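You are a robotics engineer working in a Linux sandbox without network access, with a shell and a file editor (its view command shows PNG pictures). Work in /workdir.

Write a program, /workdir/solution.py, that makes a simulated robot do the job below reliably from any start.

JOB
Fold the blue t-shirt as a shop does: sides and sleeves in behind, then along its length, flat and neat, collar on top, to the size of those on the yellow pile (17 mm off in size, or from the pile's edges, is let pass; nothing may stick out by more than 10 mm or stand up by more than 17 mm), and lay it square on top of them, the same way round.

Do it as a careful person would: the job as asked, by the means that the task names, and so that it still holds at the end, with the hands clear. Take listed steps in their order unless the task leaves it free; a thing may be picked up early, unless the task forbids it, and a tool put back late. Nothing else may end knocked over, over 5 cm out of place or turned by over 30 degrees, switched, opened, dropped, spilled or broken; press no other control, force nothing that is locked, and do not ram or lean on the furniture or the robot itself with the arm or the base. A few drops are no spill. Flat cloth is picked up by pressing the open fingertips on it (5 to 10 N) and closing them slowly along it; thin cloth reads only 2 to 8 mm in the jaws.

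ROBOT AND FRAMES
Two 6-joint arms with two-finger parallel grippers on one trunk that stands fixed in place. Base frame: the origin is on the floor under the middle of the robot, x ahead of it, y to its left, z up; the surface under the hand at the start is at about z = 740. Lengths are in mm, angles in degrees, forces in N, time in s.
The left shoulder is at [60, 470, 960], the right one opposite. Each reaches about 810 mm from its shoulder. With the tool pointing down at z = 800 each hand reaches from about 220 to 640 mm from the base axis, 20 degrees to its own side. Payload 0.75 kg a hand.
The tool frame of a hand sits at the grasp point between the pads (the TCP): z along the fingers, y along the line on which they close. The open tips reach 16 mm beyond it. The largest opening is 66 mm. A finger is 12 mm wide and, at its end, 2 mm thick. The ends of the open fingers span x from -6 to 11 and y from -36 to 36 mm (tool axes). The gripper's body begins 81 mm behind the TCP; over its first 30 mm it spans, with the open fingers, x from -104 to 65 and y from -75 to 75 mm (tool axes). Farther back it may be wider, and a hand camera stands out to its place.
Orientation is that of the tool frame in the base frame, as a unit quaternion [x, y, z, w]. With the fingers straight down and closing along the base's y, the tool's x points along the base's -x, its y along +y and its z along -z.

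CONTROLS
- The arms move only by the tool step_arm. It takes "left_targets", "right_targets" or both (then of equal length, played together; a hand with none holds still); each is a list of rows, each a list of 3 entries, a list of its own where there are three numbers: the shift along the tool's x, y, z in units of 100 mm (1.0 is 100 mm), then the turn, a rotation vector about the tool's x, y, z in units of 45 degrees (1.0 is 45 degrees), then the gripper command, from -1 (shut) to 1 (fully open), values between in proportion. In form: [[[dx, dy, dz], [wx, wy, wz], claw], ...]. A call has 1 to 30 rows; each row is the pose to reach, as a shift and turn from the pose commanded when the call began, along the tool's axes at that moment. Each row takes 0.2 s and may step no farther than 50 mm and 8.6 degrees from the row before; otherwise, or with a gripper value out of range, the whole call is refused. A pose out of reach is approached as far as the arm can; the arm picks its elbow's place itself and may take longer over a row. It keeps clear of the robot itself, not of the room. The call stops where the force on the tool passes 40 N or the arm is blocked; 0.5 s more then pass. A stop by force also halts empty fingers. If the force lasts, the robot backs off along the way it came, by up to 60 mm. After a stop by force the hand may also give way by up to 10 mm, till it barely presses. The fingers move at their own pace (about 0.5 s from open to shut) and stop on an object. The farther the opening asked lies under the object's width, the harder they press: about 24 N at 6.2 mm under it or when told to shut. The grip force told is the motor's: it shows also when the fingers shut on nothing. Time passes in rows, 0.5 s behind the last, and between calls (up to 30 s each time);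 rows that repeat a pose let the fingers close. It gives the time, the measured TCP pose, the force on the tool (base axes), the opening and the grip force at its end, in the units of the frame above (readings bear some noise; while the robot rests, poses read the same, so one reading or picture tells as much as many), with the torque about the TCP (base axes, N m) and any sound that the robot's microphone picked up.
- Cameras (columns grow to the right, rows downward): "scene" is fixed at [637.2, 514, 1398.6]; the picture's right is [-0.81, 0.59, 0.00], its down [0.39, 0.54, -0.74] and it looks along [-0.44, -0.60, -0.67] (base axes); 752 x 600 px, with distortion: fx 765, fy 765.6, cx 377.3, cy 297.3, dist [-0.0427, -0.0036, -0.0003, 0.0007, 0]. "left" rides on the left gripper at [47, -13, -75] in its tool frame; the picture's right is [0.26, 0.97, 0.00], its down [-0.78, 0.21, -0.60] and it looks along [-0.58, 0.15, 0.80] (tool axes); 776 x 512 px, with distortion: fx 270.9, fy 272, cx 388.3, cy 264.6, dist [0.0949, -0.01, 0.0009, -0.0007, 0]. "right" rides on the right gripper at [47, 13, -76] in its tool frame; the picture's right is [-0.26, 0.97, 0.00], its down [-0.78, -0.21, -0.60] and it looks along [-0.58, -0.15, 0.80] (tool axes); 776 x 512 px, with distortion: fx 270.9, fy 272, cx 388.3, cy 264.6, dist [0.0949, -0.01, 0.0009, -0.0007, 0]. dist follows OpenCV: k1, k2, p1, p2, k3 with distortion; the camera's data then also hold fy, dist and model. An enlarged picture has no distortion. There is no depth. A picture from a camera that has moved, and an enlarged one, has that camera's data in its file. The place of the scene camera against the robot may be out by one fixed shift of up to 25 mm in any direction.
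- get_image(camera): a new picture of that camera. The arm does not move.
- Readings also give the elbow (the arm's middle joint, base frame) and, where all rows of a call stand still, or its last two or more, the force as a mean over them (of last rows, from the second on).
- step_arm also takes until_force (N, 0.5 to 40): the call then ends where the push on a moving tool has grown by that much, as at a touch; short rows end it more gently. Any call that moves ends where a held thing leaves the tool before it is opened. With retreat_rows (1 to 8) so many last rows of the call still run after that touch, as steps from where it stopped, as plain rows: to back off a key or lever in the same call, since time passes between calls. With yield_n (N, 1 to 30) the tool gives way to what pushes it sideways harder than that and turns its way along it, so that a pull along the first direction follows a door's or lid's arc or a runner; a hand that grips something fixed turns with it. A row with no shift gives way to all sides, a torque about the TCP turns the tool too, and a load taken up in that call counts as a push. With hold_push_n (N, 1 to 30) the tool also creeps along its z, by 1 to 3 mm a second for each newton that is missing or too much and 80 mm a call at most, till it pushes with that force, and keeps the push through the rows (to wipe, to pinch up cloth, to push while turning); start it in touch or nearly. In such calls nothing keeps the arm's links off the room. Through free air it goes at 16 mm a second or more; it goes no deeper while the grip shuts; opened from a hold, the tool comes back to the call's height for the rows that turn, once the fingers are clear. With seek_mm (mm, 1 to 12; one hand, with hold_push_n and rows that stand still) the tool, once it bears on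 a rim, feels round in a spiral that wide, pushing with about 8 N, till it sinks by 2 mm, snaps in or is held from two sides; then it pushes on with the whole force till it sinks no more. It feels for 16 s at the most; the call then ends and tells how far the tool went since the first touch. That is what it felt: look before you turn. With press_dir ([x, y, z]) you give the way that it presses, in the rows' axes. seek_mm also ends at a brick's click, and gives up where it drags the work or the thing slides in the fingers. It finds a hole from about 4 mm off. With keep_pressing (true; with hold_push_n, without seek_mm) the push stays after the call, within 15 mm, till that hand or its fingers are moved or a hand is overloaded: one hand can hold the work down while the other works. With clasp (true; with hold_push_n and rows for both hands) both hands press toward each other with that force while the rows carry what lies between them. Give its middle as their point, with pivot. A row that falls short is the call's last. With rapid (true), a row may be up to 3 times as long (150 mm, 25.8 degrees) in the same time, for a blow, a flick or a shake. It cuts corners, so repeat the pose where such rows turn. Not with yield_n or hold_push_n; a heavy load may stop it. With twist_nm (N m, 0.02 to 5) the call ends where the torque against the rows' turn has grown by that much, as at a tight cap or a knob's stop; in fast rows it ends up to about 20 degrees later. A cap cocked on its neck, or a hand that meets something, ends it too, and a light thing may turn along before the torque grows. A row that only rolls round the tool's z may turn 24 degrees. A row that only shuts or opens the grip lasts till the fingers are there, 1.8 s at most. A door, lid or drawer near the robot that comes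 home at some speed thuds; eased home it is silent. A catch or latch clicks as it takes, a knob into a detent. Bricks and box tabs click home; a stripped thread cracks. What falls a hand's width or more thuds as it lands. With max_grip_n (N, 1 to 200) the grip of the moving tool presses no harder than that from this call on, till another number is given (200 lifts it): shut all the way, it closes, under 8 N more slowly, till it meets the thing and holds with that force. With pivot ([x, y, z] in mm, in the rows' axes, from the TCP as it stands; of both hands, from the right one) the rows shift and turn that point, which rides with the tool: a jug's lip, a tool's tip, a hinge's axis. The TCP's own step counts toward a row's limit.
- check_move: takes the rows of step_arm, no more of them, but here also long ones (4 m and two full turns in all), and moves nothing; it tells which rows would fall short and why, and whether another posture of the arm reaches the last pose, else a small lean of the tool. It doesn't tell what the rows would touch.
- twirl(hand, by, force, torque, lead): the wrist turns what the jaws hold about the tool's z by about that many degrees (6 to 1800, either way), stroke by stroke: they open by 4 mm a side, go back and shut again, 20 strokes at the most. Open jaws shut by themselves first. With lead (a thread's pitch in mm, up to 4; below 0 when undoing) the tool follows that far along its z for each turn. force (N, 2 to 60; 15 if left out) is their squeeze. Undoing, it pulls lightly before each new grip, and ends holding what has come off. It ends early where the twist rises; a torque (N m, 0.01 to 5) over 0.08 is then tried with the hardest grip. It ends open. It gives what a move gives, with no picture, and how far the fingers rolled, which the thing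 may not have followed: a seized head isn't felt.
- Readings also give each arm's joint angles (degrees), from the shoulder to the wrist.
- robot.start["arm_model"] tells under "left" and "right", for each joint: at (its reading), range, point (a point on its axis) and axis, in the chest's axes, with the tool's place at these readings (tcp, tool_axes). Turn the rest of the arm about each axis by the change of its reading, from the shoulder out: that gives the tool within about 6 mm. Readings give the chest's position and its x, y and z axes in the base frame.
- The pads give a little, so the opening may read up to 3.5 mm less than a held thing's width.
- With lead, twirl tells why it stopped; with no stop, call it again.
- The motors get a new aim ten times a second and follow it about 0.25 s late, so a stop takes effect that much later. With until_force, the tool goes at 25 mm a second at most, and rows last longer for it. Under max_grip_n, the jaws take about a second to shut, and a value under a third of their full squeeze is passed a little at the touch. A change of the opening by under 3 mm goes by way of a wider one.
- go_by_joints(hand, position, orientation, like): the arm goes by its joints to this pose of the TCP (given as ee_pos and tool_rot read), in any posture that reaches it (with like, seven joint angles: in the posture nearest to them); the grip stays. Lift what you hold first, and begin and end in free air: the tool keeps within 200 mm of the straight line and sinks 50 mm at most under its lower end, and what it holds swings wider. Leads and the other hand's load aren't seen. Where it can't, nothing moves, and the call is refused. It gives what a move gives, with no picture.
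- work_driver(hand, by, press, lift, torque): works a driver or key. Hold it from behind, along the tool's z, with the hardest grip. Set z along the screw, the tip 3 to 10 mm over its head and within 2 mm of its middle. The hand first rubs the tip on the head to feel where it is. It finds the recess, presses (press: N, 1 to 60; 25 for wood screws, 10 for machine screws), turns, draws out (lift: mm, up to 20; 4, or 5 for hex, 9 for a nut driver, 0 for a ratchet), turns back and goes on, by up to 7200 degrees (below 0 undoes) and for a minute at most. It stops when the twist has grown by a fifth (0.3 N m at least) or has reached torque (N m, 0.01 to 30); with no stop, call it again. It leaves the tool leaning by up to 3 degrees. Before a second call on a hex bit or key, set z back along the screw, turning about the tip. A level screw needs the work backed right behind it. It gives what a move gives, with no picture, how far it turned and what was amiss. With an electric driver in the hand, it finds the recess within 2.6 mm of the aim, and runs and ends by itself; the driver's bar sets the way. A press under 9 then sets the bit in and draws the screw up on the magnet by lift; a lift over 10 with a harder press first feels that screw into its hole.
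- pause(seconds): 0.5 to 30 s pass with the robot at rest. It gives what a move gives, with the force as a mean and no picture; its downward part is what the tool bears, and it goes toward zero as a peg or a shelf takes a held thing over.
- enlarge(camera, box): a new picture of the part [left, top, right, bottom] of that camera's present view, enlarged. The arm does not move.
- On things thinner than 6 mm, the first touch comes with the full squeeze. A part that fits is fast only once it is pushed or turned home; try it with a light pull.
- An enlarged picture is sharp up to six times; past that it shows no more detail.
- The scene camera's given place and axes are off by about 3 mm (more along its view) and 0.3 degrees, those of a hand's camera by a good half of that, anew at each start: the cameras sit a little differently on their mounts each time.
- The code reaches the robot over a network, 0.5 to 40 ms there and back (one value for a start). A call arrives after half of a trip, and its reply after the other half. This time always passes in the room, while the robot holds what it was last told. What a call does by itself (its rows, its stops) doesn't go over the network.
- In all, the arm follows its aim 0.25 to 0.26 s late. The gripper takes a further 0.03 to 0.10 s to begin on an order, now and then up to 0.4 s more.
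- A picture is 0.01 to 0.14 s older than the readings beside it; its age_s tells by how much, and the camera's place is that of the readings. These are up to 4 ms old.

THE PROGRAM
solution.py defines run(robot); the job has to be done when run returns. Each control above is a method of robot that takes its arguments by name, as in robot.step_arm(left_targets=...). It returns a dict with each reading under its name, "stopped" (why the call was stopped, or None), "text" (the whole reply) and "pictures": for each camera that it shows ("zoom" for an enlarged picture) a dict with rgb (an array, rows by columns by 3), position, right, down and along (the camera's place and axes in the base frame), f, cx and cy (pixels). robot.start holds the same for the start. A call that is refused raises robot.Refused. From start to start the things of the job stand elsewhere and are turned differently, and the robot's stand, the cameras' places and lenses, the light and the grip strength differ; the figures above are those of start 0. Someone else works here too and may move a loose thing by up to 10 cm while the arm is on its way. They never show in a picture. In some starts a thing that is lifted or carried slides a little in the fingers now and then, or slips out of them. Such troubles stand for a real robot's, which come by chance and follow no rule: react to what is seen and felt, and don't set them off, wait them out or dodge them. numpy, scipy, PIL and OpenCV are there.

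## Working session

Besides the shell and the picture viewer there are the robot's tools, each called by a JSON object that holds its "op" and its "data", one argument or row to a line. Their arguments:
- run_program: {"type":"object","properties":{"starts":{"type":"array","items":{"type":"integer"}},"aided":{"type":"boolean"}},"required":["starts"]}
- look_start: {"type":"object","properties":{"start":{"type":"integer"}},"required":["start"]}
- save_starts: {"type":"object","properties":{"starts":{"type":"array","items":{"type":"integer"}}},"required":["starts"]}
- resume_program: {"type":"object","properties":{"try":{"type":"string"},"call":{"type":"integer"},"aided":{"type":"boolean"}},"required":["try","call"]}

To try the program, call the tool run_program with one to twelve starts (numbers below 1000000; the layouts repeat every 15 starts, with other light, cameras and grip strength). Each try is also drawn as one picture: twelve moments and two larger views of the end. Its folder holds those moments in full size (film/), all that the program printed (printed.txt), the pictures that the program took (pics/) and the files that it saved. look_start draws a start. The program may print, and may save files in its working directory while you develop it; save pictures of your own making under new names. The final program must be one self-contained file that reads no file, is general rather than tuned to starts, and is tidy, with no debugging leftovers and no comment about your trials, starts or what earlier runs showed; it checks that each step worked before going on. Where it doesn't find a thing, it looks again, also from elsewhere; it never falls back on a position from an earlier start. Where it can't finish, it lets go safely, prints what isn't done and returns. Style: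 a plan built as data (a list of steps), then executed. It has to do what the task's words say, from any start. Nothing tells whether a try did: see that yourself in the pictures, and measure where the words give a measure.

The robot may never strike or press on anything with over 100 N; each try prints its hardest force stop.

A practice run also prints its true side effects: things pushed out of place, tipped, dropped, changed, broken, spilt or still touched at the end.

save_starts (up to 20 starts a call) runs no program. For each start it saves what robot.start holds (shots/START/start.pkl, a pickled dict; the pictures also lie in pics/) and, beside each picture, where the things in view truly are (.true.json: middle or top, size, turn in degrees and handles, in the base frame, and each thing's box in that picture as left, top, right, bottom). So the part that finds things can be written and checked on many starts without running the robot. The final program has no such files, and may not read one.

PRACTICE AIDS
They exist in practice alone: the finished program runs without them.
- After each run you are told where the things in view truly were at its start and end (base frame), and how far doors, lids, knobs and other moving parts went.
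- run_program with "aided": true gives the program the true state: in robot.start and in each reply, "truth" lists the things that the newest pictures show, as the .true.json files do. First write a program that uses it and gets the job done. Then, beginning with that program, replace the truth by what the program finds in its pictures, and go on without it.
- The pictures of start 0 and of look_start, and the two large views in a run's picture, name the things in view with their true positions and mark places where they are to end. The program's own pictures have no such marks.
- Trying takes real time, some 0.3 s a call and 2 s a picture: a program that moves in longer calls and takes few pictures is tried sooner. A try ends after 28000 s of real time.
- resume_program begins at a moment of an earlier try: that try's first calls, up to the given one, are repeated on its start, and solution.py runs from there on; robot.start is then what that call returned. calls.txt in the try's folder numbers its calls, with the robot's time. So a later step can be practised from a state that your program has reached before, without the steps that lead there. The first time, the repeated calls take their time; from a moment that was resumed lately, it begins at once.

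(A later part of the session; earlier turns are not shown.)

```bash
cd /workdir; cat src/c_vision.py src/d_skills.py
```

```text
# ---------------------------------------------------------------- seeing

class View:
    """A hand camera's picture with the camera's true pose."""

    def __init__(self, hand, picture, joints, zero):
        self.hand, self.joints, self.rgb = hand, joints, picture["rgb"]
        self.lens = np.array([[picture["f"], 0, picture["cx"]], [0, picture["fy"], picture["cy"]], [0, 0, 1]])
        self.dist = np.array(picture["dist"], float)
        point, axes = forward(hand, joints)
        self.mount = (axes.T @ (picture["position"] - point),
                      axes.T @ np.column_stack([picture["right"], picture["down"], picture["along"]]))
        self.locate(zero)
        self.red, self.green, self.blue = np.log(cv2.GaussianBlur(np.float32(self.rgb), (0, 0), 1) + 6).transpose(2, 0, 1)

    def locate(self, zero):
        point, axes = forward(self.hand, self.joints + zero)
        self.position, self.axes = point + axes @ self.mount[0], axes @ self.mount[1]

    def sight(self, pixels):
        """Pixels as (x, y, 1) in the camera's axes."""
        flat = cv2.undistortPointsIter(np.reshape(pixels, (-1, 1, 2)).astype(float), self.lens, self.dist,
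                                       None, None, (3, 30, 1e-7)).reshape(-1, 2)
        return np.column_stack([flat, np.ones(len(flat))])

    def rays(self, pixels):
        rays = self.sight(pixels) @ self.axes.T
        return rays / np.linalg.norm(rays, axis=1, keepdims=True)

    def unhidden(self, x, y):
        """Whether the open fingers leave this line of sight free."""
        x = x * SIDE[self.hand]
        one = (y > -0.37 - 0.06 * x) & (x < -0.28) & (x < -0.396 - 0.58 * y)
        two = (x > 0.265 + 0.22 * y) & (y > -0.3375 + 0.45 * x)
        return ~(one | two)

    def project(self, points):
        """Columns and rows of points, and whether the picture shows them."""
        local = (points - self.position) @ self.axes
        depth = np.maximum(local[..., 2], 1e-3)
        x, y = np.clip(local[..., 0] / depth, -3, 3), np.clip(local[..., 1] / depth, -3, 3)
        k1, k2, p1, p2, _ = self.dist
        r2 = x * x + y * y
        gain = 1 + k1 * r2 + k2 * r2 * r2
        column = (x * gain + 2 * p1 * x * y + p2 * (r2 + 2 * x * x)) * self.lens[0, 0] + self.lens[0, 2]
        row = (y * gain + p1 * (r2 + 2 * y * y) + 2 * p2 * x * y) * self.lens[1, 1] + self.lens[1, 2]
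        rows, columns = self.rgb.shape[:2]
        inside = (column > 1) & (column < columns - 2) & (row > 1) & (row < rows - 2) & (r2 < 3.5)
        return column, row, inside & self.unhidden(x, y)

    def sample(self, layer, points):
        column, row, shown = self.project(points)
        return ndimage.map_coordinates(np.float32(layer), [row, column], order=1), shown

    def cloth(self):
        return grown(self.blue - self.red > 0.55, self.blue - self.red > 0.25)

    def yellow(self):
        return (np.minimum(self.red, self.green) - self.blue > 0.6) & (self.red - self.green < 0.45)

    def orange(self):
        return (self.red - self.blue > 0.6) & (self.red - self.green > 0.2)

    def straight_edges(self):
        """For each straight edge of the room, the normal of its plane through the camera, scaled by its length."""
        grey = np.log(cv2.GaussianBlur(np.float32(self.rgb).mean(2), (0, 0), 1) / 12 + 1) * 80
        finder = cv2.createLineSegmentDetector(cv2.LSD_REFINE_STD, 0.8, 0.6, 1.0)
        found = finder.detect(np.uint8(np.clip(grey, 0, 255)))[0]
        if found is None:
            return np.zeros((0, 3))
        ends = found.reshape(-1, 2, 2)
        first, last = self.sight(ends[:, 0]), self.sight(ends[:, 1])
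        keep = (np.linalg.norm(ends[:, 0] - ends[:, 1], axis=1) > 25) & self.unhidden(*((first + last) / 2).T[:2])
        first, last = (p / np.linalg.norm(p, axis=1, keepdims=True) for p in (first, last))
        return np.cross(first, last)[keep]


def grown(seed, within, least=30):
    labels, count = ndimage.label(within)
    good = np.bincount(labels[seed & within], minlength=count + 1) > least
    return good[labels]


def joint_zeros(views):
    """The joints' zero errors that make the room's edges level, upright and square to the robot."""
    edges = [view.straight_edges() for view in views]
    size = np.linalg.norm(np.vstack(edges), axis=1)

    def slants(zero):
        normals, levers = [], []
        for view, found in zip(views, edges):
            view.locate(zero)
            normals.append(found @ view.axes.T)
            levers.append(np.cross(joint_axes(view.joints + zero)[None], normals[-1][:, None]))
        return np.vstack(normals) / size[:, None], np.radians(np.vstack(levers)) / size[:, None, None]

    normals, levers = slants(np.zeros(6))
    wrists = np.array(list(itertools.product(np.arange(-9, 9.1, 1.5), repeat=3)))
    slant = np.abs(normals + np.einsum("gj,njk->gnk", wrists, levers[:, 3:])).min(2)
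    zero = np.r_[0, 0, 0, wrists[(np.exp(-(slant / 0.02) ** 2) @ size).argmax()]]
    prior = np.diag(1 / np.array([0.5, 0.5, 0.5, 3, 3, 3]) ** 2)
    for _ in range(12):
        normals, levers = slants(zero)
        each, axis = np.arange(len(size)), np.abs(normals).argmin(1)
        slant, lever = normals[each, axis], levers[each, :, axis]
        weight = np.exp(-(slant / 0.015) ** 2) / (0.008 ** 2 + (0.002 / size) ** 2)
        zero = zero - np.linalg.solve((lever.T * weight) @ lever + prior, (lever.T * weight) @ slant + prior @ zero)
    slants(zero)
    return zero


CELL = 2.0
GRID = np.stack(np.meshgrid(np.arange(170, 760, CELL), np.arange(-640, 580, CELL), indexing="ij"), -1)


def from_above(views, layer, z):
    """A layer of the pictures as a map of the level z; near and steep views count most. Unseen cells are NaN."""
    points = np.dstack([GRID, np.full(GRID.shape[:2], z)])
    total, weights = np.zeros(GRID.shape[:2]), np.zeros(GRID.shape[:2])
    for view in views:
        value, shown = view.sample(layer(view), points)
        distance = np.linalg.norm(points - view.position, axis=-1)
        weight = shown * ((view.position[2] - z) / distance) ** 8 / distance ** 2
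        total, weights = total + weight * value, weights + weight
    return total / np.where(weights > 0, weights, np.nan)


def largest(mask, least=400):
    labels, _ = ndimage.label(ndimage.binary_opening(mask, iterations=1))
    sizes = np.bincount(labels.ravel(), minlength=2)[1:]
    return ndimage.binary_fill_holes(labels == 1 + sizes.argmax()) if sizes.max() >= least else None


def shirt_map(views, z=TABLE + 6):
    mask = largest(from_above(views, View.cloth, z) > 0.5)
    if mask is None:
        raise Setback("the blue shirt is not in sight")
    return mask


class Outline:
    """A patch on the table in its own axes: along (away from the robot) and across (to the left)."""

    def __init__(self, mask, ahead=None):
        self.points = GRID[mask]
        self.turn_to(wrap(cv2.minAreaRect(np.float32(self.points))[2], 90) if ahead is None else ahead)

    def turn_to(self, ahead):
        self.ahead, self.axes = ahead, np.array([heading(ahead), heading(ahead + 90)])
        self.local = self.points @ self.axes.T
        low, high = self.local.min(0) - CELL / 2, self.local.max(0) + CELL / 2
        self.near, self.size, self.centre = low[0], high - low, (low + high) / 2 @ self.axes

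    def point(self, along, across):
        """In the base frame; along counts from the near end."""
        return np.array([self.near + along, across]) @ self.axes

    def edges(self, first, last):
        """Rows of (along, left edge, right edge)."""
        rows = [(along, self.local[np.abs(self.local[:, 0] - self.near - along) < 2.5, 1])
                for along in np.arange(first, last + 1, 4.0)]
        rows = [(along, row.max(), row.min()) for along, row in rows if len(row)]
        if not rows:
            raise Setback("the shirt is shorter than it should be")
        return np.array(rows)

    def edge(self, hand, first, last):
        return float(np.median(self.edges(first, last)[:, 1 + HANDS.index(hand)]))

    def middle(self, first, last):
        return (self.edge("left", first, last) + self.edge("right", first, last)) / 2

    def width(self, first, last):
        return self.edge("left", first, last) - self.edge("right", first, last)

    def ends(self, across):
        """Where a lengthwise line enters and leaves the outline."""
        along = self.local[np.abs(self.local[:, 1] - across) < 3, 0] - self.near
        if not len(along):
            raise Setback("the shirt is narrower than it should be")
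        return along.min(), along.max()

    def collar(self, near):
        """Across, the middle of the two points of the collar, between which the far end dips."""
        across = np.arange(self.local[:, 1].min() + 4, self.local[:, 1].max() - 4, CELL)
        far = ndimage.gaussian_filter1d([float(self.ends(each)[1]) for each in across], 1.5)
        score = sum(weight * np.interp(across + side * offset, across, far)
                    for side in (-1, 1) for offset, weight in ((0, -0.25), (22, -0.25), (48, 1), (68, -0.5)))
        return across[np.where(np.abs(across - near) < 55, score, -np.inf).argmax()]

    def straighten(self, near, far):
        """Turn the axes to the line through the middles of two stretches."""
        for _ in range(2):
            self.turn_to(self.ahead + angle_of((np.mean(far) - np.mean(near), self.middle(*far) - self.middle(*near))))
        return self.ahead


def pile_outline(views):
    mask = largest(from_above(views, View.yellow, TABLE + 0.72 * PILE_HEIGHT) > 0.5, 3000)
    if mask is None:
        raise Setback("the yellow pile is not in sight")
    return Outline(mask)


def outermost(points, direction, depth=6):
    """The tip of an outline in a direction."""
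    reach = points @ direction
    middle = points[reach > reach.max() - depth].mean(0)
    return middle + (reach.max() - middle @ direction) * direction


def right_bound(views, start):
    """The y at which the bare table ends, going right from start."""
    warmth = from_above(views, lambda view: view.red - view.blue, TABLE + 15)
    bright = from_above(views, lambda view: view.green, TABLE + 15)
    table = np.nanmedian(warmth[bright > np.nanpercentile(bright, 70)])
    things = ndimage.binary_opening(warmth > table + 0.33, iterations=2) & (GRID[..., 0] > 250) & (GRID[..., 0] < 610)
    ys = np.r_[GRID[0, 0, 1], GRID[0, things.sum(0) > 4, 1]]
    return ys[ys < start].max()


def table_edges(views, pile):
    """The x of the table's near edge and the y of its left edge: where the brightness steps most."""
    bright = np.nan_to_num(from_above(views, lambda view: view.green, TABLE))
    xs, ys = GRID[:, 0, 0], GRID[0, :, 1]
    rise = np.median(ndimage.gaussian_filter1d(bright, 2, 0, order=1)[:, np.abs(ys + 50) < 250], axis=1)
    fall = np.median(ndimage.gaussian_filter1d(bright, 2, 1, order=1)[np.abs(xs - 450) < 190], axis=0)
    beyond = ys > min(pile.points[:, 1].max() + 6, ys[-2])
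    return xs[rise[xs < 320].argmax()], ys[beyond][fall[beyond].argmin()]


def print_area(views, mask):
    """Square millimetres of the shirt that are not blue: its front bears a print by the hem."""
    inside = ndimage.binary_erosion(cv2.fillConvexPoly(np.zeros(mask.shape, np.uint8),
                                                       cv2.convexHull(cv2.findNonZero(np.uint8(mask))), 1), iterations=2)
    orange = from_above(views, View.orange, TABLE + 6) > 0.5
    return (inside & orange & ndimage.binary_dilation(mask, iterations=12)).sum() * CELL ** 2


def hanging_cloth(views, holder):
    """Points under the holding hand that are cloth in all the views."""
    across, down = np.arange(-130, 131, 4.0), np.arange(-600, -100, 4.0)
    points = holder + np.stack(np.meshgrid(across, across, down, indexing="ij"), -1).reshape(-1, 3)
    points = points[points[:, 2] > TABLE + 40]
    for view in views:
        value, shown = view.sample(view.cloth(), points)
        points = points[shown & (value > 0.5)]
    if len(points) < 30:
        raise Setback("no cloth is seen hanging from the hand")
    return points


def lowest(points):
    bottom = np.sort(points[:, 2])[3]
    return at(np.median(points[points[:, 2] < bottom + 13], axis=0), bottom)


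# ---------------------------------------------------------------- skills

def mirrored(hand, x, y, z):
    return np.array([x, SIDE[hand] * y, z], float)


def rest_pose(hand):
    return mirrored(hand, 330, 300, 1100), tool()


def overlook(arms, lane):
    """Pictures of the table round the lane from both hands."""
    views = []
    for x, lean in ((385, 10), (290, 0)):
        points = {hand: mirrored(hand, x, max(SIDE[hand] * lane + 170, 130), 1180) for hand in HANDS}
        arms.swing({hand: (point, leaned(hand, point, tool(-20 * SIDE[hand], lean))) for hand, point in points.items()},
                   jaws=OPEN)
        views += [arms.look(hand) for hand in HANDS]
    return views


def fingertips(arms, hand):
    point, axes = arms.pose(hand)
    return point + FINGERTIP * axes[:, 2]


def shut(arms, hands, rows=5):
    """Close the jaws slowly; whether each hand has got cloth. A layer that pops out of them stops the move."""
    for parts in (np.linspace(1, 0, rows + 1)[1:], [0, 0]):
        try:
            arms.play({hand: [(arms.sent[hand] + arms.zero[hand], arms.jaws[hand] * part) for part in (*parts, 0)]
                       for hand in hands})
            break
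        except Setback:
            continue
    return all(arms.holds(hand) for hand in hands)


def pinch(arms, grips, refine=None, press=True):
    """Pinch flat cloth. grips: {hand: (spot for the fingertips, tool axes, opening)}.

    refine(hand, view, spot) gives a better spot from a close look.
    """
    spots = {hand: np.array(grip[0], float) for hand, grip in grips.items()}
    arms.swing({hand: (spot - FINGERTIP * axes[:, 2] + 75 * UP, axes) for hand, (spot, axes, _) in grips.items()},
               jaws=OPEN)
    arms.shift({hand: -35 * UP for hand in grips}, 120)
    if refine:
        spots = {hand: at(refine(hand, arms.look(hand), spot[:2]), spot[2]) for hand, spot in spots.items()}
    misses = {hand: spots[hand] + 40 * UP - fingertips(arms, hand) for hand in grips}
    arms.shift({hand: miss + 15 * UP for hand, miss in misses.items()}, jaws={h: g[2] for h, g in grips.items()})
    arms.shift({hand: -51 * UP for hand in grips}, 120)
    for _ in range(9 if press else 0):
        loose = [hand for hand in grips if arms.lift_force(hand) < 8 or fingertips(arms, hand)[2] > spots[hand][2] + 20]
        if not loose:
            break
        arms.shift({hand: -4 * UP for hand in loose})
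    log('pinch miss', {h: fingertips(arms, h) - spots[h] for h in grips})  #dbg
    return shut(arms, list(grips))


def let_go(arms, hands, opening=28):
    """Open a little and draw the fingers straight back, then up."""
    arms.shift({hand: 2 * UP for hand in hands}, 5, jaws=opening, ease=False)
    back = {hand: -35 * arms.aim(hand)[1][:, 2] for hand in hands}
    back = {hand: way if reaches(hand, arms.aim(hand)[0] + way, arms.aim(hand)[1], 605) else way / 4 + 25 * UP
            for hand, way in back.items()}
    arms.trace([arms.shifted(back), arms.shifted({hand: 2 * back[hand] + 40 * UP for hand in hands})], 150)


def check_hold(arms, hands=HANDS):
    if not all(arms.holds(hand) for hand in hands):
        raise Setback("the cloth slipped out of the fingers")


def abreast(x, y, z, spacing, yaw, least=0):
    """Poses of both hands side by side, turned towards each other by yaw."""
    points = {hand: np.array([x, y + SIDE[hand] * spacing / 2, z]) for hand in HANDS}
    return {hand: (point, leaned(hand, point, tool(-yaw * SIDE[hand]), least)) for hand, point in points.items()}


def carrying(hand, grip, upright, limit=570):
    """The pose that holds pinched cloth at a point, leaned no more than needed."""
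    axes = leaned(hand, grip - GRIP_DEPTH * upright[:, 2] / 2, upright, 0, limit)
    return grip - GRIP_DEPTH * axes[:, 2], axes


def level_pose(hand, point, lean=80):
    return point, tool(bearing(hand, point), lean)


def hang(arms, holder):
    """Hold the shirt up high by one hand, the other out of its way."""
    free = OTHER[holder]
    arms.swing({holder: level_pose(holder, mirrored(holder, 420, 20, 1390), 86),
                free: level_pose(free, mirrored(free, 400, 290, 1020), 70)},
               jaws={holder: SHUT, free: OPEN}, rest=4)
    check_hold(arms, [holder])


def grab_lowest(arms, holder, depth):
    """Take the hanging shirt's lowest tip with the free hand; gives the length of cloth between the hands."""
    hand = OTHER[holder]

    def before(target):
        point, axes = level_pose(hand, target)
        return point - 140 * axes[:, 2] - 10 * UP, axes

    arms.swing({hand: before(at(arms.place(holder), 925))}, jaws=OPEN)
    for _ in range(3):
        top, front = arms.place(holder), arms.look(hand)
        points = hanging_cloth([front], top)
        tip = lowest(points[np.abs((points - top)[:, :2] @ heading(bearing(hand, top))) < 12])
        if tip[2] < 955 or top[2] < 1180:
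            break
        arms.swing({holder: level_pose(holder, at(top, max(1170, top[2] + 915 - tip[2])))}, 150, rest=2)
    aside = at(tip + mirrored(hand, 10, 240, 0), max(tip[2], 850) + 65)
    arms.swing({hand: (aside, tool(bearing(hand, aside) - 38 * SIDE[hand], 78))})
    side = arms.look(hand)
    tip = lowest(hanging_cloth([front, side], top))
    log('tip', tip)  #dbg
    if tip[2] < 845:
        raise Setback("the tip hangs too low to be taken")
    arms.swing({hand: before(tip + 22 * UP)}, jaws=OPEN)
    tip = lowest(hanging_cloth([side, arms.look(hand)], top))
    log('tip', tip)  #dbg
    axes = arms.aim(hand)[1]
    target = tip + 22 * UP + depth * axes[:, 2] + arms.aim(hand)[0] - arms.place(hand)
    arms.trace([{hand: (target - 70 * axes[:, 2], axes)}, {hand: (target, axes)}], 130)
    if shut(arms, [hand], 3):
        return length(arms.place(hand) - top)
    arms.shift({hand: -110 * axes[:, 2]}, jaws=OPEN)
    return None


def closer_tip(outward, inside, radius=36):
    """A refine for pinch: the spot so far inside the tip of the cloth that points outward."""
    def refine(hand, view, spot):
        direction = heading(outward[hand])
        span = np.arange(-radius, radius + 1.0)
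        offsets = np.stack(np.meshgrid(span, span), -1).reshape(-1, 2)
        points = spot + inside * direction + offsets[np.linalg.norm(offsets, axis=1) < radius]
        value, _ = view.sample(view.cloth(), np.column_stack([points, np.full(len(points), TABLE + 5)]))
        if (value > 0.5).sum() < 40:
            return spot
        log('closer', hand, outermost(points[value > 0.5], direction) - inside * direction - spot)  #dbg
        return outermost(points[value > 0.5], direction) - inside * direction
    return refine



def held(tips, axes):
    return tips - FINGERTIP * axes[:, 2], axes


def view_pile(arms, near):
    """Pictures of the pile from above its near corners."""
    views = []
    for aside in (-75, 45):
        point = np.array([np.clip(near[0] - 70, 300, 440), near[1] + aside, 1140])
        arms.swing({"left": (point, leaned("left", point, tool()))}, jaws=OPEN)
        views.append(arms.look("left"))
    return views


def pushing_pose(start, end, normal):
    """A hand, its tool axes and its opening for a push along the table from start to end."""
    choices = itertools.product(HANDS, range(-90, 91, 15), (30, 38, 46, 20, 10, 0, -10, -20))
    for hand, swivel, lean in sorted(choices, key=lambda choice: abs(choice[1]) + abs(choice[2] - 30)):
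        natural = bearing(hand, start)
        axes = tool(natural + wrap(normal + swivel - natural, 180), lean, normal + swivel)
        if all(reaches(hand, *held(at(point, TABLE + height), axes), 580) for point in (start, end) for height in (5, 60)):
            return hand, axes, 12 if swivel else OPEN
    raise Setback("no hand can push the pile")


def push_pile(arms, pile, shift, ahead):
    """Slide the pile with the spread fingertips, pushing at its foot and through its middle; it turns to lie against both."""
    way = angle_of(shift)
    normal = way - wrap(way - ahead, 90)
    half = PACKET[round((normal - ahead) / 90) % 2] / 2 + 8
    touch = pile.centre - heading(way) * half / heading(way - normal)[0]
    start, end = touch - 20 * heading(way), touch + shift + 5 * heading(way) + (10 * (shift[0] < -1), 0)
    hand, axes, opening = pushing_pose(start, end, normal)
    arms.swing({OTHER[hand]: rest_pose(OTHER[hand]), hand: carrying(hand, at(start, TABLE + 150), axes)}, jaws=opening)
    arms.trace([{hand: held(at(start, TABLE + 38), axes)}], 120)
    arms.shift({hand: at(start, TABLE + 13) - fingertips(arms, hand)}, 60)
    peek(arms, 'push')  #dbg
    arms.shift({hand: at(end - start, 0)}, 50)
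    log('pushed', hand, axes[:, 2], opening, fingertips(arms, hand), end)  #dbg
    arms.trace([arms.shifted({hand: at(-18 * heading(way), 10)}),
                {hand: carrying(hand, at(end - 22 * heading(way), TABLE + 150), axes)}], 120)
    arms.swing({hand: rest_pose(hand)}, jaws=OPEN)
```

```bash
cd /workdir; cat src/e_steps.py
```

```text
# ---------------------------------------------------------------- steps

class Job:
    """What the steps hand on to one another."""

    def __init__(self, robot):
        self.arms = Arms(robot)
        self.pile = None
        self.pile_home = None
        self.near_edge = self.left_edge = self.right_bound = None
        self.middle = 0.0
        self.line = 0.0
        self.first_pinch = None
        self.holder = None
        self.held_by_tip = False
        self.hem_hand = None
        self.span = None


def calibrate(job):
    arms, views = job.arms, {hand: [] for hand in HANDS}
    for hand in HANDS:
        arms.take_aim(hand)
    for x, y, z, yaw, lean in ((330, 300, 1100, 0, 0), (420, 340, 1130, 65, 45), (400, 300, 1000, 20, 15),
                               (330, 260, 970, -65, 15), (330, 280, 1100, -95, 30)):
        arms.swing({hand: (mirrored(hand, x, y, z), tool(SIDE[hand] * yaw, lean)) for hand in HANDS}, jaws=OPEN)
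        for hand in HANDS:
            views[hand].append(arms.look(hand))
    for hand in HANDS:
        arms.zero[hand] = joint_zeros(views[hand])
    job.pile = pile_outline(views["left"])
    job.right_bound = right_bound(views["left"] + views["right"], job.pile.points[:, 1].min() - 80)
    job.near_edge, job.left_edge = table_edges(views["left"] + views["right"], job.pile)
    log('zero', arms.zero, 'bound', job.right_bound, job.near_edge, job.left_edge, job.pile.centre)  #dbg


def make_room(job):
    """Slide the pile to the left if it stands where the shirt is to be folded, and choose the line for that."""
    pile = find_pile(job)
    job.pile_home = job.pile_home or (pile.centre, pile.ahead)
    shift = min(150 - pile.points[:, 1].min(), job.left_edge - 68 - pile.centre[1])
    if shift > 25:
        move_pile(job, 1, pile.centre[1] + shift, pile.ahead, 25)
    left = job.pile.points[:, 1].min()
    job.middle = np.clip(max((job.right_bound + left) / 2, left - 260), -120, 60)
    job.line = np.clip(left - 200, -60, 15)
    log('lane', job.middle, job.line)  #dbg


def lift(job, hand):
    """Raise one hand with its cloth towards the middle of the lane."""
    arms = job.arms
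    above = at((arms.place(hand)[:2] + (440, job.middle / 2)) / 2, 1080)
    arms.trace([arms.shifted({hand: 70 * UP}), {hand: (above, leaned(hand, above, tool(bearing(hand, above)), 30))}])


def put_down(job):
    hand, arms = job.holder, job.arms
    lift(job, hand)
    arms.trace([{hand: carrying(hand, at((430, job.middle), 860), tool(bearing(hand, (430, job.middle))))}])
    let_go(arms, [hand], OPEN)


def pick_up(job):
    arms = job.arms
    if job.first_pinch:
        (hand, spot), heights, job.first_pinch = job.first_pinch, [TABLE], None
    else:
        views = overlook(arms, job.middle)
        depth = ndimage.distance_transform_edt(shirt_map(views, TABLE + 25))
        inner = GRID[depth > 0.6 * depth.max()]
        spot = inner[np.linalg.norm(inner - (400, 0), axis=1).argmin()]
        hand, heights = "left" if spot[1] > 0 else "right", [TABLE + 25, TABLE]
    arms.swing({OTHER[hand]: rest_pose(OTHER[hand])})
    for z in heights:
        if pinch(arms, {hand: (at(spot, z), pinch_axes(hand, at(spot, z)), 50)}, press=z == TABLE):
            break
    check_hold(arms, [hand])
    lift(job, hand)
    job.holder, job.held_by_tip, job.hem_hand = hand, False, None


def take_diagonal(job):
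    """From tip to lowest tip, until the hands hold a hem corner and the opposite sleeve."""
    arms = job.arms
    depths = itertools.cycle((2, -22, 14))
    depth = next(depths)
    for _ in range(7):
        hang(arms, job.holder)
        span = grab_lowest(arms, job.holder, depth)
        log('span', span)  #dbg
        if span is None:
            depth = next(depths)
            continue
        depth = 2
        points = {hand: np.array([470, job.middle / 2 + SIDE[hand] * max(span - 50, 240) / 2, 1230]) for hand in HANDS}
        arms.swing({hand: (point, leaned(hand, point, tool(bearing(hand, point)), 40)) for hand, point in points.items()})
        check_hold(arms)
        if job.held_by_tip and span > 420:
            job.span = span
            return
        arms.shift({job.holder: 20 * UP}, 40, jaws=OPEN)
        job.holder, job.held_by_tip, job.hem_hand = OTHER[job.holder], True, None
    put_down(job)
    raise Setback("the shirt does not hang out to its full length")


def take_sleeves(job):
    """Lay the loose sleeve on the table and change the hem corner for it: it lies on that corner's side."""
    arms = job.arms

    def station(x, z):
        return abreast(x, job.middle, z, job.span - 20, 50 if x > 450 else 70, 15 if x > 450 else 0)

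    arms.trace([station(520, 1140)], rest=3)
    arms.trace([station(515, 1080), station(400, 920), station(325, 860), station(285, 835)], 160)
    check_hold(arms)
    hand = job.hem_hand or job.holder
    let_go(arms, [hand])
    point = np.array([400, job.middle + SIDE[hand] * 200, 1150])
    arms.swing({hand: (point, leaned(hand, point, tool(-25 * SIDE[hand], 12)))}, jaws=OPEN)
    view = arms.look(hand)
    points = GRID[shirt_map([view])]
    points = points[SIDE[hand] * (points[:, 1] - job.middle) > -170]
    tip = outermost(points, heading(0), 12)
    log('far tip', hand, tip - (0, job.middle))  #dbg
    if SIDE[hand] * (tip[1] - job.middle) < 0:
        job.holder = job.hem_hand = OTHER[hand]
        lift(job, job.holder)
        return take_diagonal
    tip = outermost(points, heading(15 * SIDE[hand]))
    outward = angle_of(tip - points[np.linalg.norm(points - tip, axis=1) < 50].mean(0))
    spot = at(tip - 14 * heading(outward), TABLE)
    pinch(arms, {hand: (spot, pinch_axes(hand, spot, outward, 1.5), 44)})
    check_hold(arms)
    arms.shift({hand: 80 * UP for hand in HANDS})


def lay_by_sleeves(job):
    """Spread the hem out, away from the robot."""
    arms = job.arms

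    def station(x, z):
        return abreast(x, job.middle, z, 400, 50 if x > 450 else 70, 15 if x > 450 else 0)

    arms.trace([station(430, 1100), station(515, 1170)], rest=4)
    arms.trace([station(510, 1100), station(380, 935), station(315, 870), station(280, 825)], 160)
    check_hold(arms)
    let_go(arms, HANDS)


def turn_over(job, hem_middle, ahead):
    """Begin again with a hand across the shirt, which ends with the other face up."""
    hand = "left" if hem_middle[1] > 0 else "right"
    job.first_pinch = hand, hem_middle - 70 * heading(ahead) - 100 * heading(ahead + 90 * SIDE[hand])
    return pick_up


def take_hem(job):
    """Pinch both hem corners, provided that the front lies down."""
    arms = job.arms
    views = overlook(arms, job.middle)
    mask = shirt_map(views)
    points = GRID[mask]
    points = points[points[:, 0] > points[:, 0].max() - 130]
    corners = {hand: outermost(points, heading(40 * SIDE[hand])) for hand in HANDS}
    across, middle = corners["left"] - corners["right"], (corners["left"] + corners["right"]) / 2
    ahead = angle_of(across) - 90
    peek(arms, 'spread'); log('hem', corners, length(across), ahead, 'print', print_area(views, mask))  #dbg
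    if not 270 < length(across) < 350 or abs(ahead) > 30:
        raise Setback("the hem does not lie spread out")
    if print_area(views, mask) > 150:
        return turn_over(job, middle, ahead)
    outward = {hand: ahead + 45 * SIDE[hand] for hand in HANDS}
    spots = {hand: at(corners[hand] - 8 * heading(outward[hand]), TABLE) for hand in HANDS}
    pinch(arms, {hand: (spots[hand], pinch_axes(hand, spots[hand], outward[hand]), 34) for hand in HANDS},
          closer_tip(outward, 8))
    check_hold(arms)
    job.span = length(fingertips(arms, "left") - fingertips(arms, "right"))
    arms.shift({hand: 70 * UP for hand in HANDS})


def lay_flat(job):
    """Let the collar touch down far away and draw the shirt flat towards the robot, front up."""
    arms = job.arms
    on = np.clip(job.near_edge - 225, 0, 25)

    def station(x, height):
        return abreast(x + on, job.line, TABLE + 32 + height, job.span + 14, 60 if x < 500 else 45)

    arms.trace([station(460, 250), station(560, 470), station(644, 470)], rest=4)
    peek(arms, 'hang')  #dbg
    arms.trace([station(x, height) for x, height in P['lay']], 140)
    check_hold(arms)
    let_go(arms, HANDS)


def survey(job):
    """The shirt as it lies with its hem towards the robot, and the area of its print."""
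    views = overlook(job.arms, job.line)
    mask = shirt_map(views)
    shirt = Outline(mask, 0)
    peek(job.arms, 'flat'); log('flat', shirt.near, shirt.size, 'collar', shirt.collar(shirt.middle(40, 80)), print_area(views, mask), 'left', [round(shirt.edge('left', a, a + 20)) for a in range(30, 390, 50)], 'right', [round(shirt.edge('right', a, a + 20)) for a in range(30, 390, 50)])  #dbg
    return shirt, print_area(views, mask)


def turn_under(arms, grips, outward, opening, drag):
    """Lift the cloth by a line so that the flap outside it hangs, and lay it down again with the flap beneath.

    grips: {hand: (spot on the line, tool axes, depth of the flap there, room to move inward)}.
    """
    pinch(arms, {hand: (spot, axes, opening) for hand, (spot, axes, _, _) in grips.items()})
    log('widths', [arms.reading[h + '_width'] for h in HANDS])  #dbg
    check_hold(arms)
    taut = {hand: 3 * heading(angle_of(grips[hand][0] - grips[OTHER[hand]][0])) for hand in HANDS}

    def station(inward, height, shift=np.zeros(3)):
        return {hand: carrying(hand, spot + shift + at(taut[hand] - inward * min(depth + 8, room) * heading(outward),
                                                       height * (depth + 20)), axes, 582)
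                for hand, (spot, axes, depth, room) in grips.items()}

    arms.trace([station(0.1, 0.4), station(0.5, 0.83), station(1, 1)], 120, rest=2)
    peek(arms, 'up')  #dbg
    arms.trace([station(0.9, 0.83), station(0.45, 0.57), station(0.16, 0.34)], 100)
    arms.trace([arms.trued(station(0, 0, at(drag, 14)))], 70)
    check_hold(arms)
    let_go(arms, HANDS)


def tuck_side(job, shirt, hand, hem, shoulder, drag):
    """Turn one side under along the line between two places across the shirt, at its hem and at its shoulder."""
    near = OTHER[hand]
    far_spot = at(shirt.point(shirt.ends(shoulder)[1] - 16, shoulder), TABLE)
    near_spot = at(shirt.point(max(shirt.ends(hem)[0] + 24, job.near_edge + 12 - shirt.near), hem), TABLE)
    ahead = angle_of(far_spot - near_spot)
    forward_reach, side_reach = np.abs(far_spot - SHOULDER[hand])[:2]
    grips = {hand: (far_spot, pinch_axes(hand, far_spot, ahead + 90, 0.4), 130,
                    np.sqrt(768 ** 2 - forward_reach ** 2) - side_reach),
             near: (near_spot, leaned(near, near_spot + 10 * UP, tool(ahead, -12), 0, 590), P['dh'], np.inf)}
    log('tuck', far_spot, near_spot, drag)  #dbg
    turn_under(job.arms, grips, 90 * SIDE[hand], 34, (np.clip(job.near_edge + 22 - near_spot[0], 0, 15), SIDE[hand] * drag))
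    job.arms.swing({near: rest_pose(near)})


def tuck_right(job):
    shirt, printed = survey(job)
    middle = shirt.middle(40, 80)
    if printed < P.get('print', 600):
        return turn_over(job, shirt.point(0, middle), 180)
    tuck_side(job, shirt, "right", middle - P['wh'] / 2 + 8, shirt.collar(middle) - P['ws'] / 2 + 8, P['drag'])


def tuck_left(job):
    shirt, _ = survey(job)
    hem, shoulder = shirt.edge("right", 30, 70), shirt.edge("right", 340, 380)
    tuck_side(job, shirt, "left", hem + P['wh'] - 8, shoulder + P['ws'] - 8, P['drag'])


def cross_line(strip, along):
    """Spots and tool axes for pinching a strip of cloth near both its edges."""
    line, half = strip.middle(along - 20, along + 20), strip.width(along - 20, along + 20) / 2 - P['in2']
    return {hand: (at(strip.point(along, line + SIDE[hand] * half), TABLE), sideways(hand, strip.ahead, 80, 28, 0))
            for hand in HANDS}


def tuck_hem(job):
    """Begin the fold along the length with a short flap: a long one would hang so high that the sides fall open."""
    strip, _ = survey(job)
    strip.straighten((40, 80), (300, 360))
    grips = {hand: (spot, axes, P['H1'] + P['more'], np.inf) for hand, (spot, axes) in cross_line(strip, P['H1']).items()}
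    turn_under(job.arms, grips, strip.ahead + 180, 38, (0, 0))


def find_pile(job):
    job.pile = pile_outline(view_pile(job.arms, job.pile.centre))
    log('pile', job.pile.centre, job.pile.ahead, job.pile.size); peek(job.arms, 'pile')  #dbg
    return job.pile


def move_pile(job, axis, goal, ahead, slack):
    """Slide the pile along x (0) or y (1) to a goal, turning it to the bearing ahead."""
    for _ in range(2):
        shift = (goal - job.pile.centre[axis]) * np.eye(2)[axis]
        if length(shift) < slack:
            return
        push_pile(job.arms, job.pile, shift, ahead)
        job.pile.centre = job.pile.centre + shift
        find_pile(job)


def draw_pile_near(job):
    """Slide the pile to the left of the packet, nearer to the robot than the collar."""
    packet, _ = survey(job)
    goal = (packet.points[:, 0].max() - P['gap'], packet.points[packet.points[:, 0] < 480, 1].max() + 118)
    job.arms.swing({"right": rest_pose("right")})
    find_pile(job)
    for axis in (0, 1):
        move_pile(job, axis, goal[axis], 0, 15)


def lay_on_pile(job):
    """Raise the packet where the fold is to be, take it behind the pile and draw it over the far edge."""
    arms, pile = job.arms, job.pile
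    packet, _ = survey(job)
    packet.straighten((30, 60), (180, 220))
    grips = cross_line(packet, packet.size[0] - P['L1'])
    pinch(arms, {hand: (spot, axes, 38) for hand, (spot, axes) in grips.items()})
    log('widths', [arms.reading[h + '_width'] for h in HANDS])  #dbg
    check_hold(arms)
    start, half = (grips["left"][0] + grips["right"][0])[:2] / 2, length(grips["left"][0] - grips["right"][0]) / 2 + P['out2']

    def station(middle, ahead, height):
        spots = {hand: at(middle + SIDE[hand] * half * heading(ahead + 90), TABLE + height) for hand in HANDS}
        yaws = {hand: max(P['yaw3'], SIDE[hand] * (ahead - bearing(hand, spots[hand]))) for hand in HANDS}
        return {hand: carrying(hand, spots[hand], sideways(hand, ahead, yaws[hand], P['lean3'], 0), 586) for hand in HANDS}

    def over(back, height, aside=0):
        return arms.trued(station(pile.centre + np.array([PACKET[0] / 2 - back, aside]) @ pile.axes, pile.ahead, height))

    arms.trace([station(start + on * packet.axes[0], packet.ahead, height) for on, height in P['rise']], 110)
    peek(arms, 'hung')  #dbg
    for k, part in enumerate(P['path']):
        arms.trace([over(*stop) for stop in part], 70)
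        peek(arms, k)  #dbg
    check_hold(arms)
    let_go(arms, HANDS, 40)
    arms.swing({"right": rest_pose("right")})
    arms.swing({'right': (np.array([pile.centre[0] - 20, pile.centre[1] - 240, 860]), tool(75, 58))}); arms.look('right'); arms.swing({'right': rest_pose('right')})  #dbg
    done = Outline(shirt_map(view_pile(arms, pile.centre), TABLE + PILE_HEIGHT + 14), pile.ahead)  #dbg
    log('done', done.centre - pile.centre, done.size, 'widths', [round(done.width(a, a + 10)) for a in range(15, 210, 45)]); peek(arms, 'done')  #dbg


def put_pile_back(job):
    centre, ahead = job.pile_home
    for axis in (0, 1):
        shift = (centre - job.pile.centre) * np.eye(2)[axis]
        if length(shift) > 15:
            push_pile(job.arms, job.pile, shift, ahead)
            job.pile.centre = job.pile.centre + shift
    view_pile(job.arms, job.pile.centre); peek(job.arms, 'back')  #dbg
```

```bash
cd /workdir; cat src/f_plan.py dev/p.py dev/v5.py dev/v3.py dev/p2.py dev/r7.py; cat dev/resume.py; cat dev/fin.sh
```

```text
# ---------------------------------------------------------------- plan

PLAN = [
    ("find the joints' errors, the pile and the free part of the table", calibrate),
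    ("make room for folding", make_room),
    ("pick the shirt up", pick_up),
    ("hold it by a hem corner and the opposite sleeve", take_diagonal),
    ("hold it by both sleeves", take_sleeves),
    ("spread the hem out", lay_by_sleeves),
    ("hold it by both hem corners", take_hem),
    ("lay it flat, front up", lay_flat),
    ("fold the right side and sleeve in behind", tuck_right),
    ("fold the left side and sleeve in behind", tuck_left),
    ("fold the hem in behind", tuck_hem),
    ("bring the pile within reach of both hands", draw_pile_near),
    ("fold it along its length and lay it on the pile", lay_on_pile),
    ("slide the pile back to its place", put_pile_back),
]
MOST_STEPS = 90


def release(job, hands):
    arms = job.arms
    arms.shift({hand: 0 * UP for hand in hands}, jaws=OPEN, rest=2)
    low = [hand for hand in hands if arms.place(hand)[2] < 900]
    if low:
        arms.trace([{hand: carrying(hand, at(arms.place(hand), 920), arms.aim(hand)[1]) for hand in low}])
    arms.swing({hand: rest_pose(hand) for hand in hands})


def recover(job):
    """After a setback: let go of the shirt, but for one hand, and give the step to go on with."""
    arms = job.arms
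    holding = [hand for hand in HANDS if arms.holds(hand)][:1]
    release(job, [hand for hand in HANDS if hand not in holding])
    if job.pile is None:
        return calibrate
    if not holding:
        return make_room
    job.holder, job.held_by_tip, job.hem_hand = holding[0], False, None
    if job.pile.centre[1] > 235:
        lift(job, job.holder)
        return take_diagonal
    put_down(job)
    return make_room


def run(robot):
    job = Job(robot)
    actions = [action for _, action in PLAN]
    index, action = 0, calibrate
    if 'RESUME' in globals(): index = RESUME(job, actions); action = actions[index]  #dbg
    for _ in range(MOST_STEPS):
        log('=====', action.__name__, 'call', robot._n, 't', job.arms.reading.get('time'))  #dbg
        pickle.dump(({k: (vars(v) if k == 'pile' and v else v) for k, v in vars(job).items() if k != 'arms'}, dict({k: getattr(job.arms, k) for k in ('zero', 'sent', 'jaws')}, reading={k: v for k, v in job.arms.reading.items() if k != 'pictures'}), action.__name__), open('state_%d.pkl' % robot._n, 'wb'))  #dbg
        if action.__name__ in globals().get('STOP_AT', ()) or job.arms.reading.get('time', 0) > globals().get('T_MAX', 1e9): return  #dbg
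        try:
            again = action(job)
        except Setback as setback:
            print(f"{PLAN[index][0]}: {setback}")
            log('SETBACK', setback); peek(job.arms, 'setback')  #dbg
            job.setbacks = getattr(job, 'setbacks', 0) + 1  #dbg
            if job.setbacks > globals().get('SETBACKS', 0) or index >= globals().get('NO_RETRY', 99): return  #dbg
            action = recover
            continue
        index = actions.index(again) if again else index + 1
        if index == len(PLAN):
            log('===== end call', robot._n)  #dbg
            return
        action = actions[index]
P.update(lay=[(646,385),(560,352),(420,235),(298,110),(228,16)])
P.update(dh=88, wh=156, ws=182, drag=4)
P.update(H1=135, more=8, gap=292, L1=222, in2=23, out2=3, yaw3=62, lean3=32)
P.update(rise=[(8,45),(35,90),(60,122)])
P.update(path=[[(-22,108,-110),(-18,108,0)],[(30,110,4),(100,100,4)],[(160,82,4),(205,64,4),(217,58,4)]])
def wide(job):
    arms = job.arms
    strip = Outline((np.abs(GRID[..., 0] - 416) < 217) & (np.abs(GRID[..., 1] - 17) < 85), 0)
    grip = strip.size[0] - P['L1']
    grips = cross_line(strip, grip)
    hands = {hand: (spot, axes, P['open2']) for hand, (spot, axes) in grips.items()}
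    pinch(arms, hands)
    log('widths', [arms.reading[h + '_width'] for h in HANDS]); peek(arms, 'pinched')
    start, half = (grips["left"][0] + grips["right"][0])[:2] / 2, length(grips["left"][0] - grips["right"][0]) / 2 + P['out2']
    def station(on, height):
        return {hand: carrying(hand, at(start + (on, SIDE[hand] * half), TABLE + height), sideways(hand, 0, 76, 32, 0)) for hand in HANDS}
    for k, part in enumerate(P['roll']):
        arms.trace([arms.trued(station(*s)) if k else station(*s) for s in part], 110); peek(arms, 'roll%d' % k); log('widths', [arms.reading[h + '_width'] for h in HANDS])
    let_go(arms, HANDS, 50)
    arms.swing({'right': rest_pose('right')})
    arms.swing({'right': (np.array([420, -215, 815]), tool(75, 55))}); arms.look('right'); arms.swing({'right': rest_pose('right')})
    done = Outline(shirt_map(view_pile(arms, (470, 20)), TABLE + 18), 0)
    log('done', done.centre, done.size, 'widths', [round(done.width(a, a + 10)) for a in range(15, 210, 45)]); peek(arms, 'done')
P.update(L1=238, in2=30, open2=64, out2=2, roll=[[(25,60),(75,125),(135,175)],[(140,172)],[(90,166),(40,135)],[(-10,88),(-50,42)],[(-72,20)]])
PLAN[:] = [('x', wide)]
def scoop(arms, edges, axes, depth, opening):
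    hands = list(edges)
    def pose(hand, inward, z):
        lower = FINGERTIP * axes[hand][:, 2] - np.sign(axes[hand][2, 1]) * (opening / 2 + 2) * axes[hand][:, 1]
        return at(edges[hand] + inward * heading(angle_of(axes[hand][:, 2])), z) - lower, axes[hand]
    arms.swing({hand: pose(hand, -20, TABLE + 110) for hand in hands}, jaws=opening)
    arms.trace([{hand: pose(hand, -16, TABLE + 26) for hand in hands}], 120)
    arms.trace([arms.trued({hand: pose(hand, -14, TABLE + 5) for hand in hands})], 60)
    for _ in range(7):
        loose = [hand for hand in hands if arms.lift_force(hand) < 8]
        if not loose: break
        arms.shift({hand: -3 * UP for hand in loose})
    log('touch', [arms.place(h) - pose(h, 0, TABLE)[0] for h in hands])
    arms.shift({hand: at((depth + 14) * heading(angle_of(axes[hand][:, 2])), 3) for hand in hands}, 40)
    log('scoop', [(arms.place(h) - pose(h, 0, TABLE)[0], arms.lift_force(h)) for h in hands]); peek(arms, 'scooped')
    shut(arms, hands); log('width', [arms.reading[h + '_width'] for h in hands])

def show_done(job):
    arms, pile = job.arms, job.pile
    arms.swing({'right': rest_pose('right')})
    arms.swing({'right': (np.array([pile.centre[0] - 20, pile.centre[1] - 240, 860]), tool(75, 58))}); arms.look('right'); arms.swing({'right': rest_pose('right')})
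    done = Outline(shirt_map(view_pile(arms, pile.centre), TABLE + PILE_HEIGHT + 14), pile.ahead)
    log('done', done.centre - pile.centre, done.size, 'widths', [round(done.width(a, a + 10)) for a in range(15, 210, 45)]); peek(arms, 'done')

def clamp_lay(job):
    arms, pile = job.arms, job.pile
    strip, _ = survey(job)
    strip.straighten((40, 80), (300, 360))
    grip = strip.size[0] - P['L1']
    edges = {hand: strip.point(grip, strip.edge(hand, grip - 12, grip + 12)) for hand in HANDS}
    scoop(arms, edges, {hand: sideways(hand, strip.ahead, 90, P['lean4'], -90) for hand in HANDS}, P['d4'], P['open4'])
    check_hold(arms)
    start, half = (edges['left'] + edges['right']) / 2, length(edges['left'] - edges['right']) / 2 - P['in4']
    def station(middle, ahead, height, yaw=P['yaw3']):
        spots = {hand: at(middle + SIDE[hand] * half * heading(ahead + 90), TABLE + height) for hand in HANDS}
        yaws = {hand: np.clip(SIDE[hand] * (ahead - bearing(hand, spots[hand])) + 25, 45, 75) for hand in HANDS}
        return {hand: carrying(hand, spots[hand], sideways(hand, ahead, yaws[hand], P['lean3'], -90), 586) for hand in HANDS}
    def over(back, height, aside=0):
        return arms.trued(station(pile.centre + np.array([PACKET[0] / 2 - back, aside]) @ pile.axes, pile.ahead, height))
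    for part in P['rise']:
        arms.trace([(arms.trued if part is not P['rise'][0] else dict)(station(start + on * strip.axes[0], strip.ahead, height)) for on, height in part], 110)
        peek(arms, 'hung')
    for k, part in enumerate(P['path']):
        arms.trace([over(*stop) for stop in part], P.get('v', 90))
        peek(arms, k)
    log('width', [arms.reading[h + '_width'] for h in HANDS])
    let_go(arms, HANDS, 24)

P.update(L1=228, lean4=36, d4=14, open4=60, in4=12, lean3=45, rise=[[(10,70),(40,150)],[(70,240),(80,310)]])
P.update(path=[[(22,296,0)],[(22,255,0),(55,215,0)],[(125,160,0),(180,110,0)],[(208,80,0),(220,68,0)]])
PLAN[:] = [('x', f) for f in (clamp_lay, show_done)]
P.update(L1=243, behind=92, high=162, yaw3=62, rise=[(.2,60),(.55,120),(.97,160)], path=[[(-70,163,-130),(-25,163,-50)],[(20,163,4),(75,158,4)],[(130,140,4),(180,108,4)],[(208,76,4),(217,60,4)]])
P['print']=-1
_R=RESUME
def RESUME(job,actions):
    i=_R(job,actions)
    job.near_edge,job.left_edge,job.right_bound,job.line=208,540,-270,0
    job.pile=Outline((np.abs(GRID[...,0]-402)<118)&(np.abs(GRID[...,1]-338)<100))
    job.pile_home=(np.array([396,334.]),0)
    return i
"python3 dev/resume.py RUN CALL(state number) [STEP] [python lines...] : builds solution.py that goes on from that state"
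import sys,base64,subprocess,pickle
run,n=sys.argv[1:3]; raw=open(f'/workdir/runs/{run}/state_{n}.pkl','rb').read()
step=sys.argv[3] if len(sys.argv)>3 and sys.argv[3]!='-' else pickle.loads(raw)[2]
open('/workdir/dev/_r.py','w').write(f'''
import base64
STATE=pickle.loads(base64.b64decode({base64.b64encode(raw)!r}))
def RESUME(job,actions):
    vars(job).update(STATE[0]); vars(job.arms).update(STATE[1]); job.setbacks=0
    d=job.pile or dict(centre=np.array([400,335.])); job.pile=Outline.__new__(Outline); vars(job.pile).update(d)
    return [a.__name__ for a in actions].index({step!r})
_run=run
def run(robot):
    robot.start=STATE[1]['reading']; _run(robot)
'''+'\n'.join(open(a).read() if a.endswith('.py') else a for a in sys.argv[4:])+'\n')
subprocess.run(['python3','/workdir/build.py','/workdir/dev/_r.py']); tm=pickle.loads(raw)[1]['reading']['time']; print('resume',run,'call',[l.split()[0] for l in open(f'/workdir/runs/{run}/calls.txt') if l.split()[0].isdigit() and abs(float(l.split()[1])-tm)<.11],step)
#!/bin/bash
# fin.sh STEP scene-idx : log + scene pictures, final top view and side view
cd /workdir; date; R=$(ls runs | tail -1); dev/last.sh $1 | grep -v truth | cut -c1-220
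python3 - <<F
import sys; sys.path.insert(0,'/workdir/dev')
from lib import *
run='/workdir/runs/$R'; fs=sorted(glob.glob(run+'/pics/*scene.png')); V=views_of(run)
def crop(im):
    l=np.log(im+6.); m=ndimage.binary_opening(l[...,2]-l[...,0]>.55,iterations=2); r,c=np.nonzero(m)
    if len(r)<50: return cv2.resize(im,(420,335))
    r0=int(np.clip(np.median(r)-170,0,im.shape[0]-335)); c0=int(np.clip(np.median(c)-210,0,im.shape[1]-420)); return im[r0:r0+335,c0:c0+420]
ims=[crop(load(fs[i])['rgb']) for i in $2 if -len(fs)<=i<len(fs)]
ims.append(mosaic(V[-2:],795,s=1,size=(335,420),x1=int(GRID[shirt_map(V[-2:],795)][:,0].mean()+167)))
im=V[-3].rgb[::-1,::-1]; l=np.log(im+6.); r,c=np.nonzero(ndimage.binary_opening(l[...,2]-l[...,0]>.55,iterations=2))
if len(r)>50:
    r0=int(np.clip(np.median(r)-80,0,512-168)); c0=int(np.clip((c.min()+c.max())/2-115,0,776-230)); ims.append(cv2.resize(im[r0:r0+183,c0:c0+230],(420,335),interpolation=cv2.INTER_CUBIC))
sheet([np.uint8(255*(i/255.)**.7) for i in ims],3)
F
```

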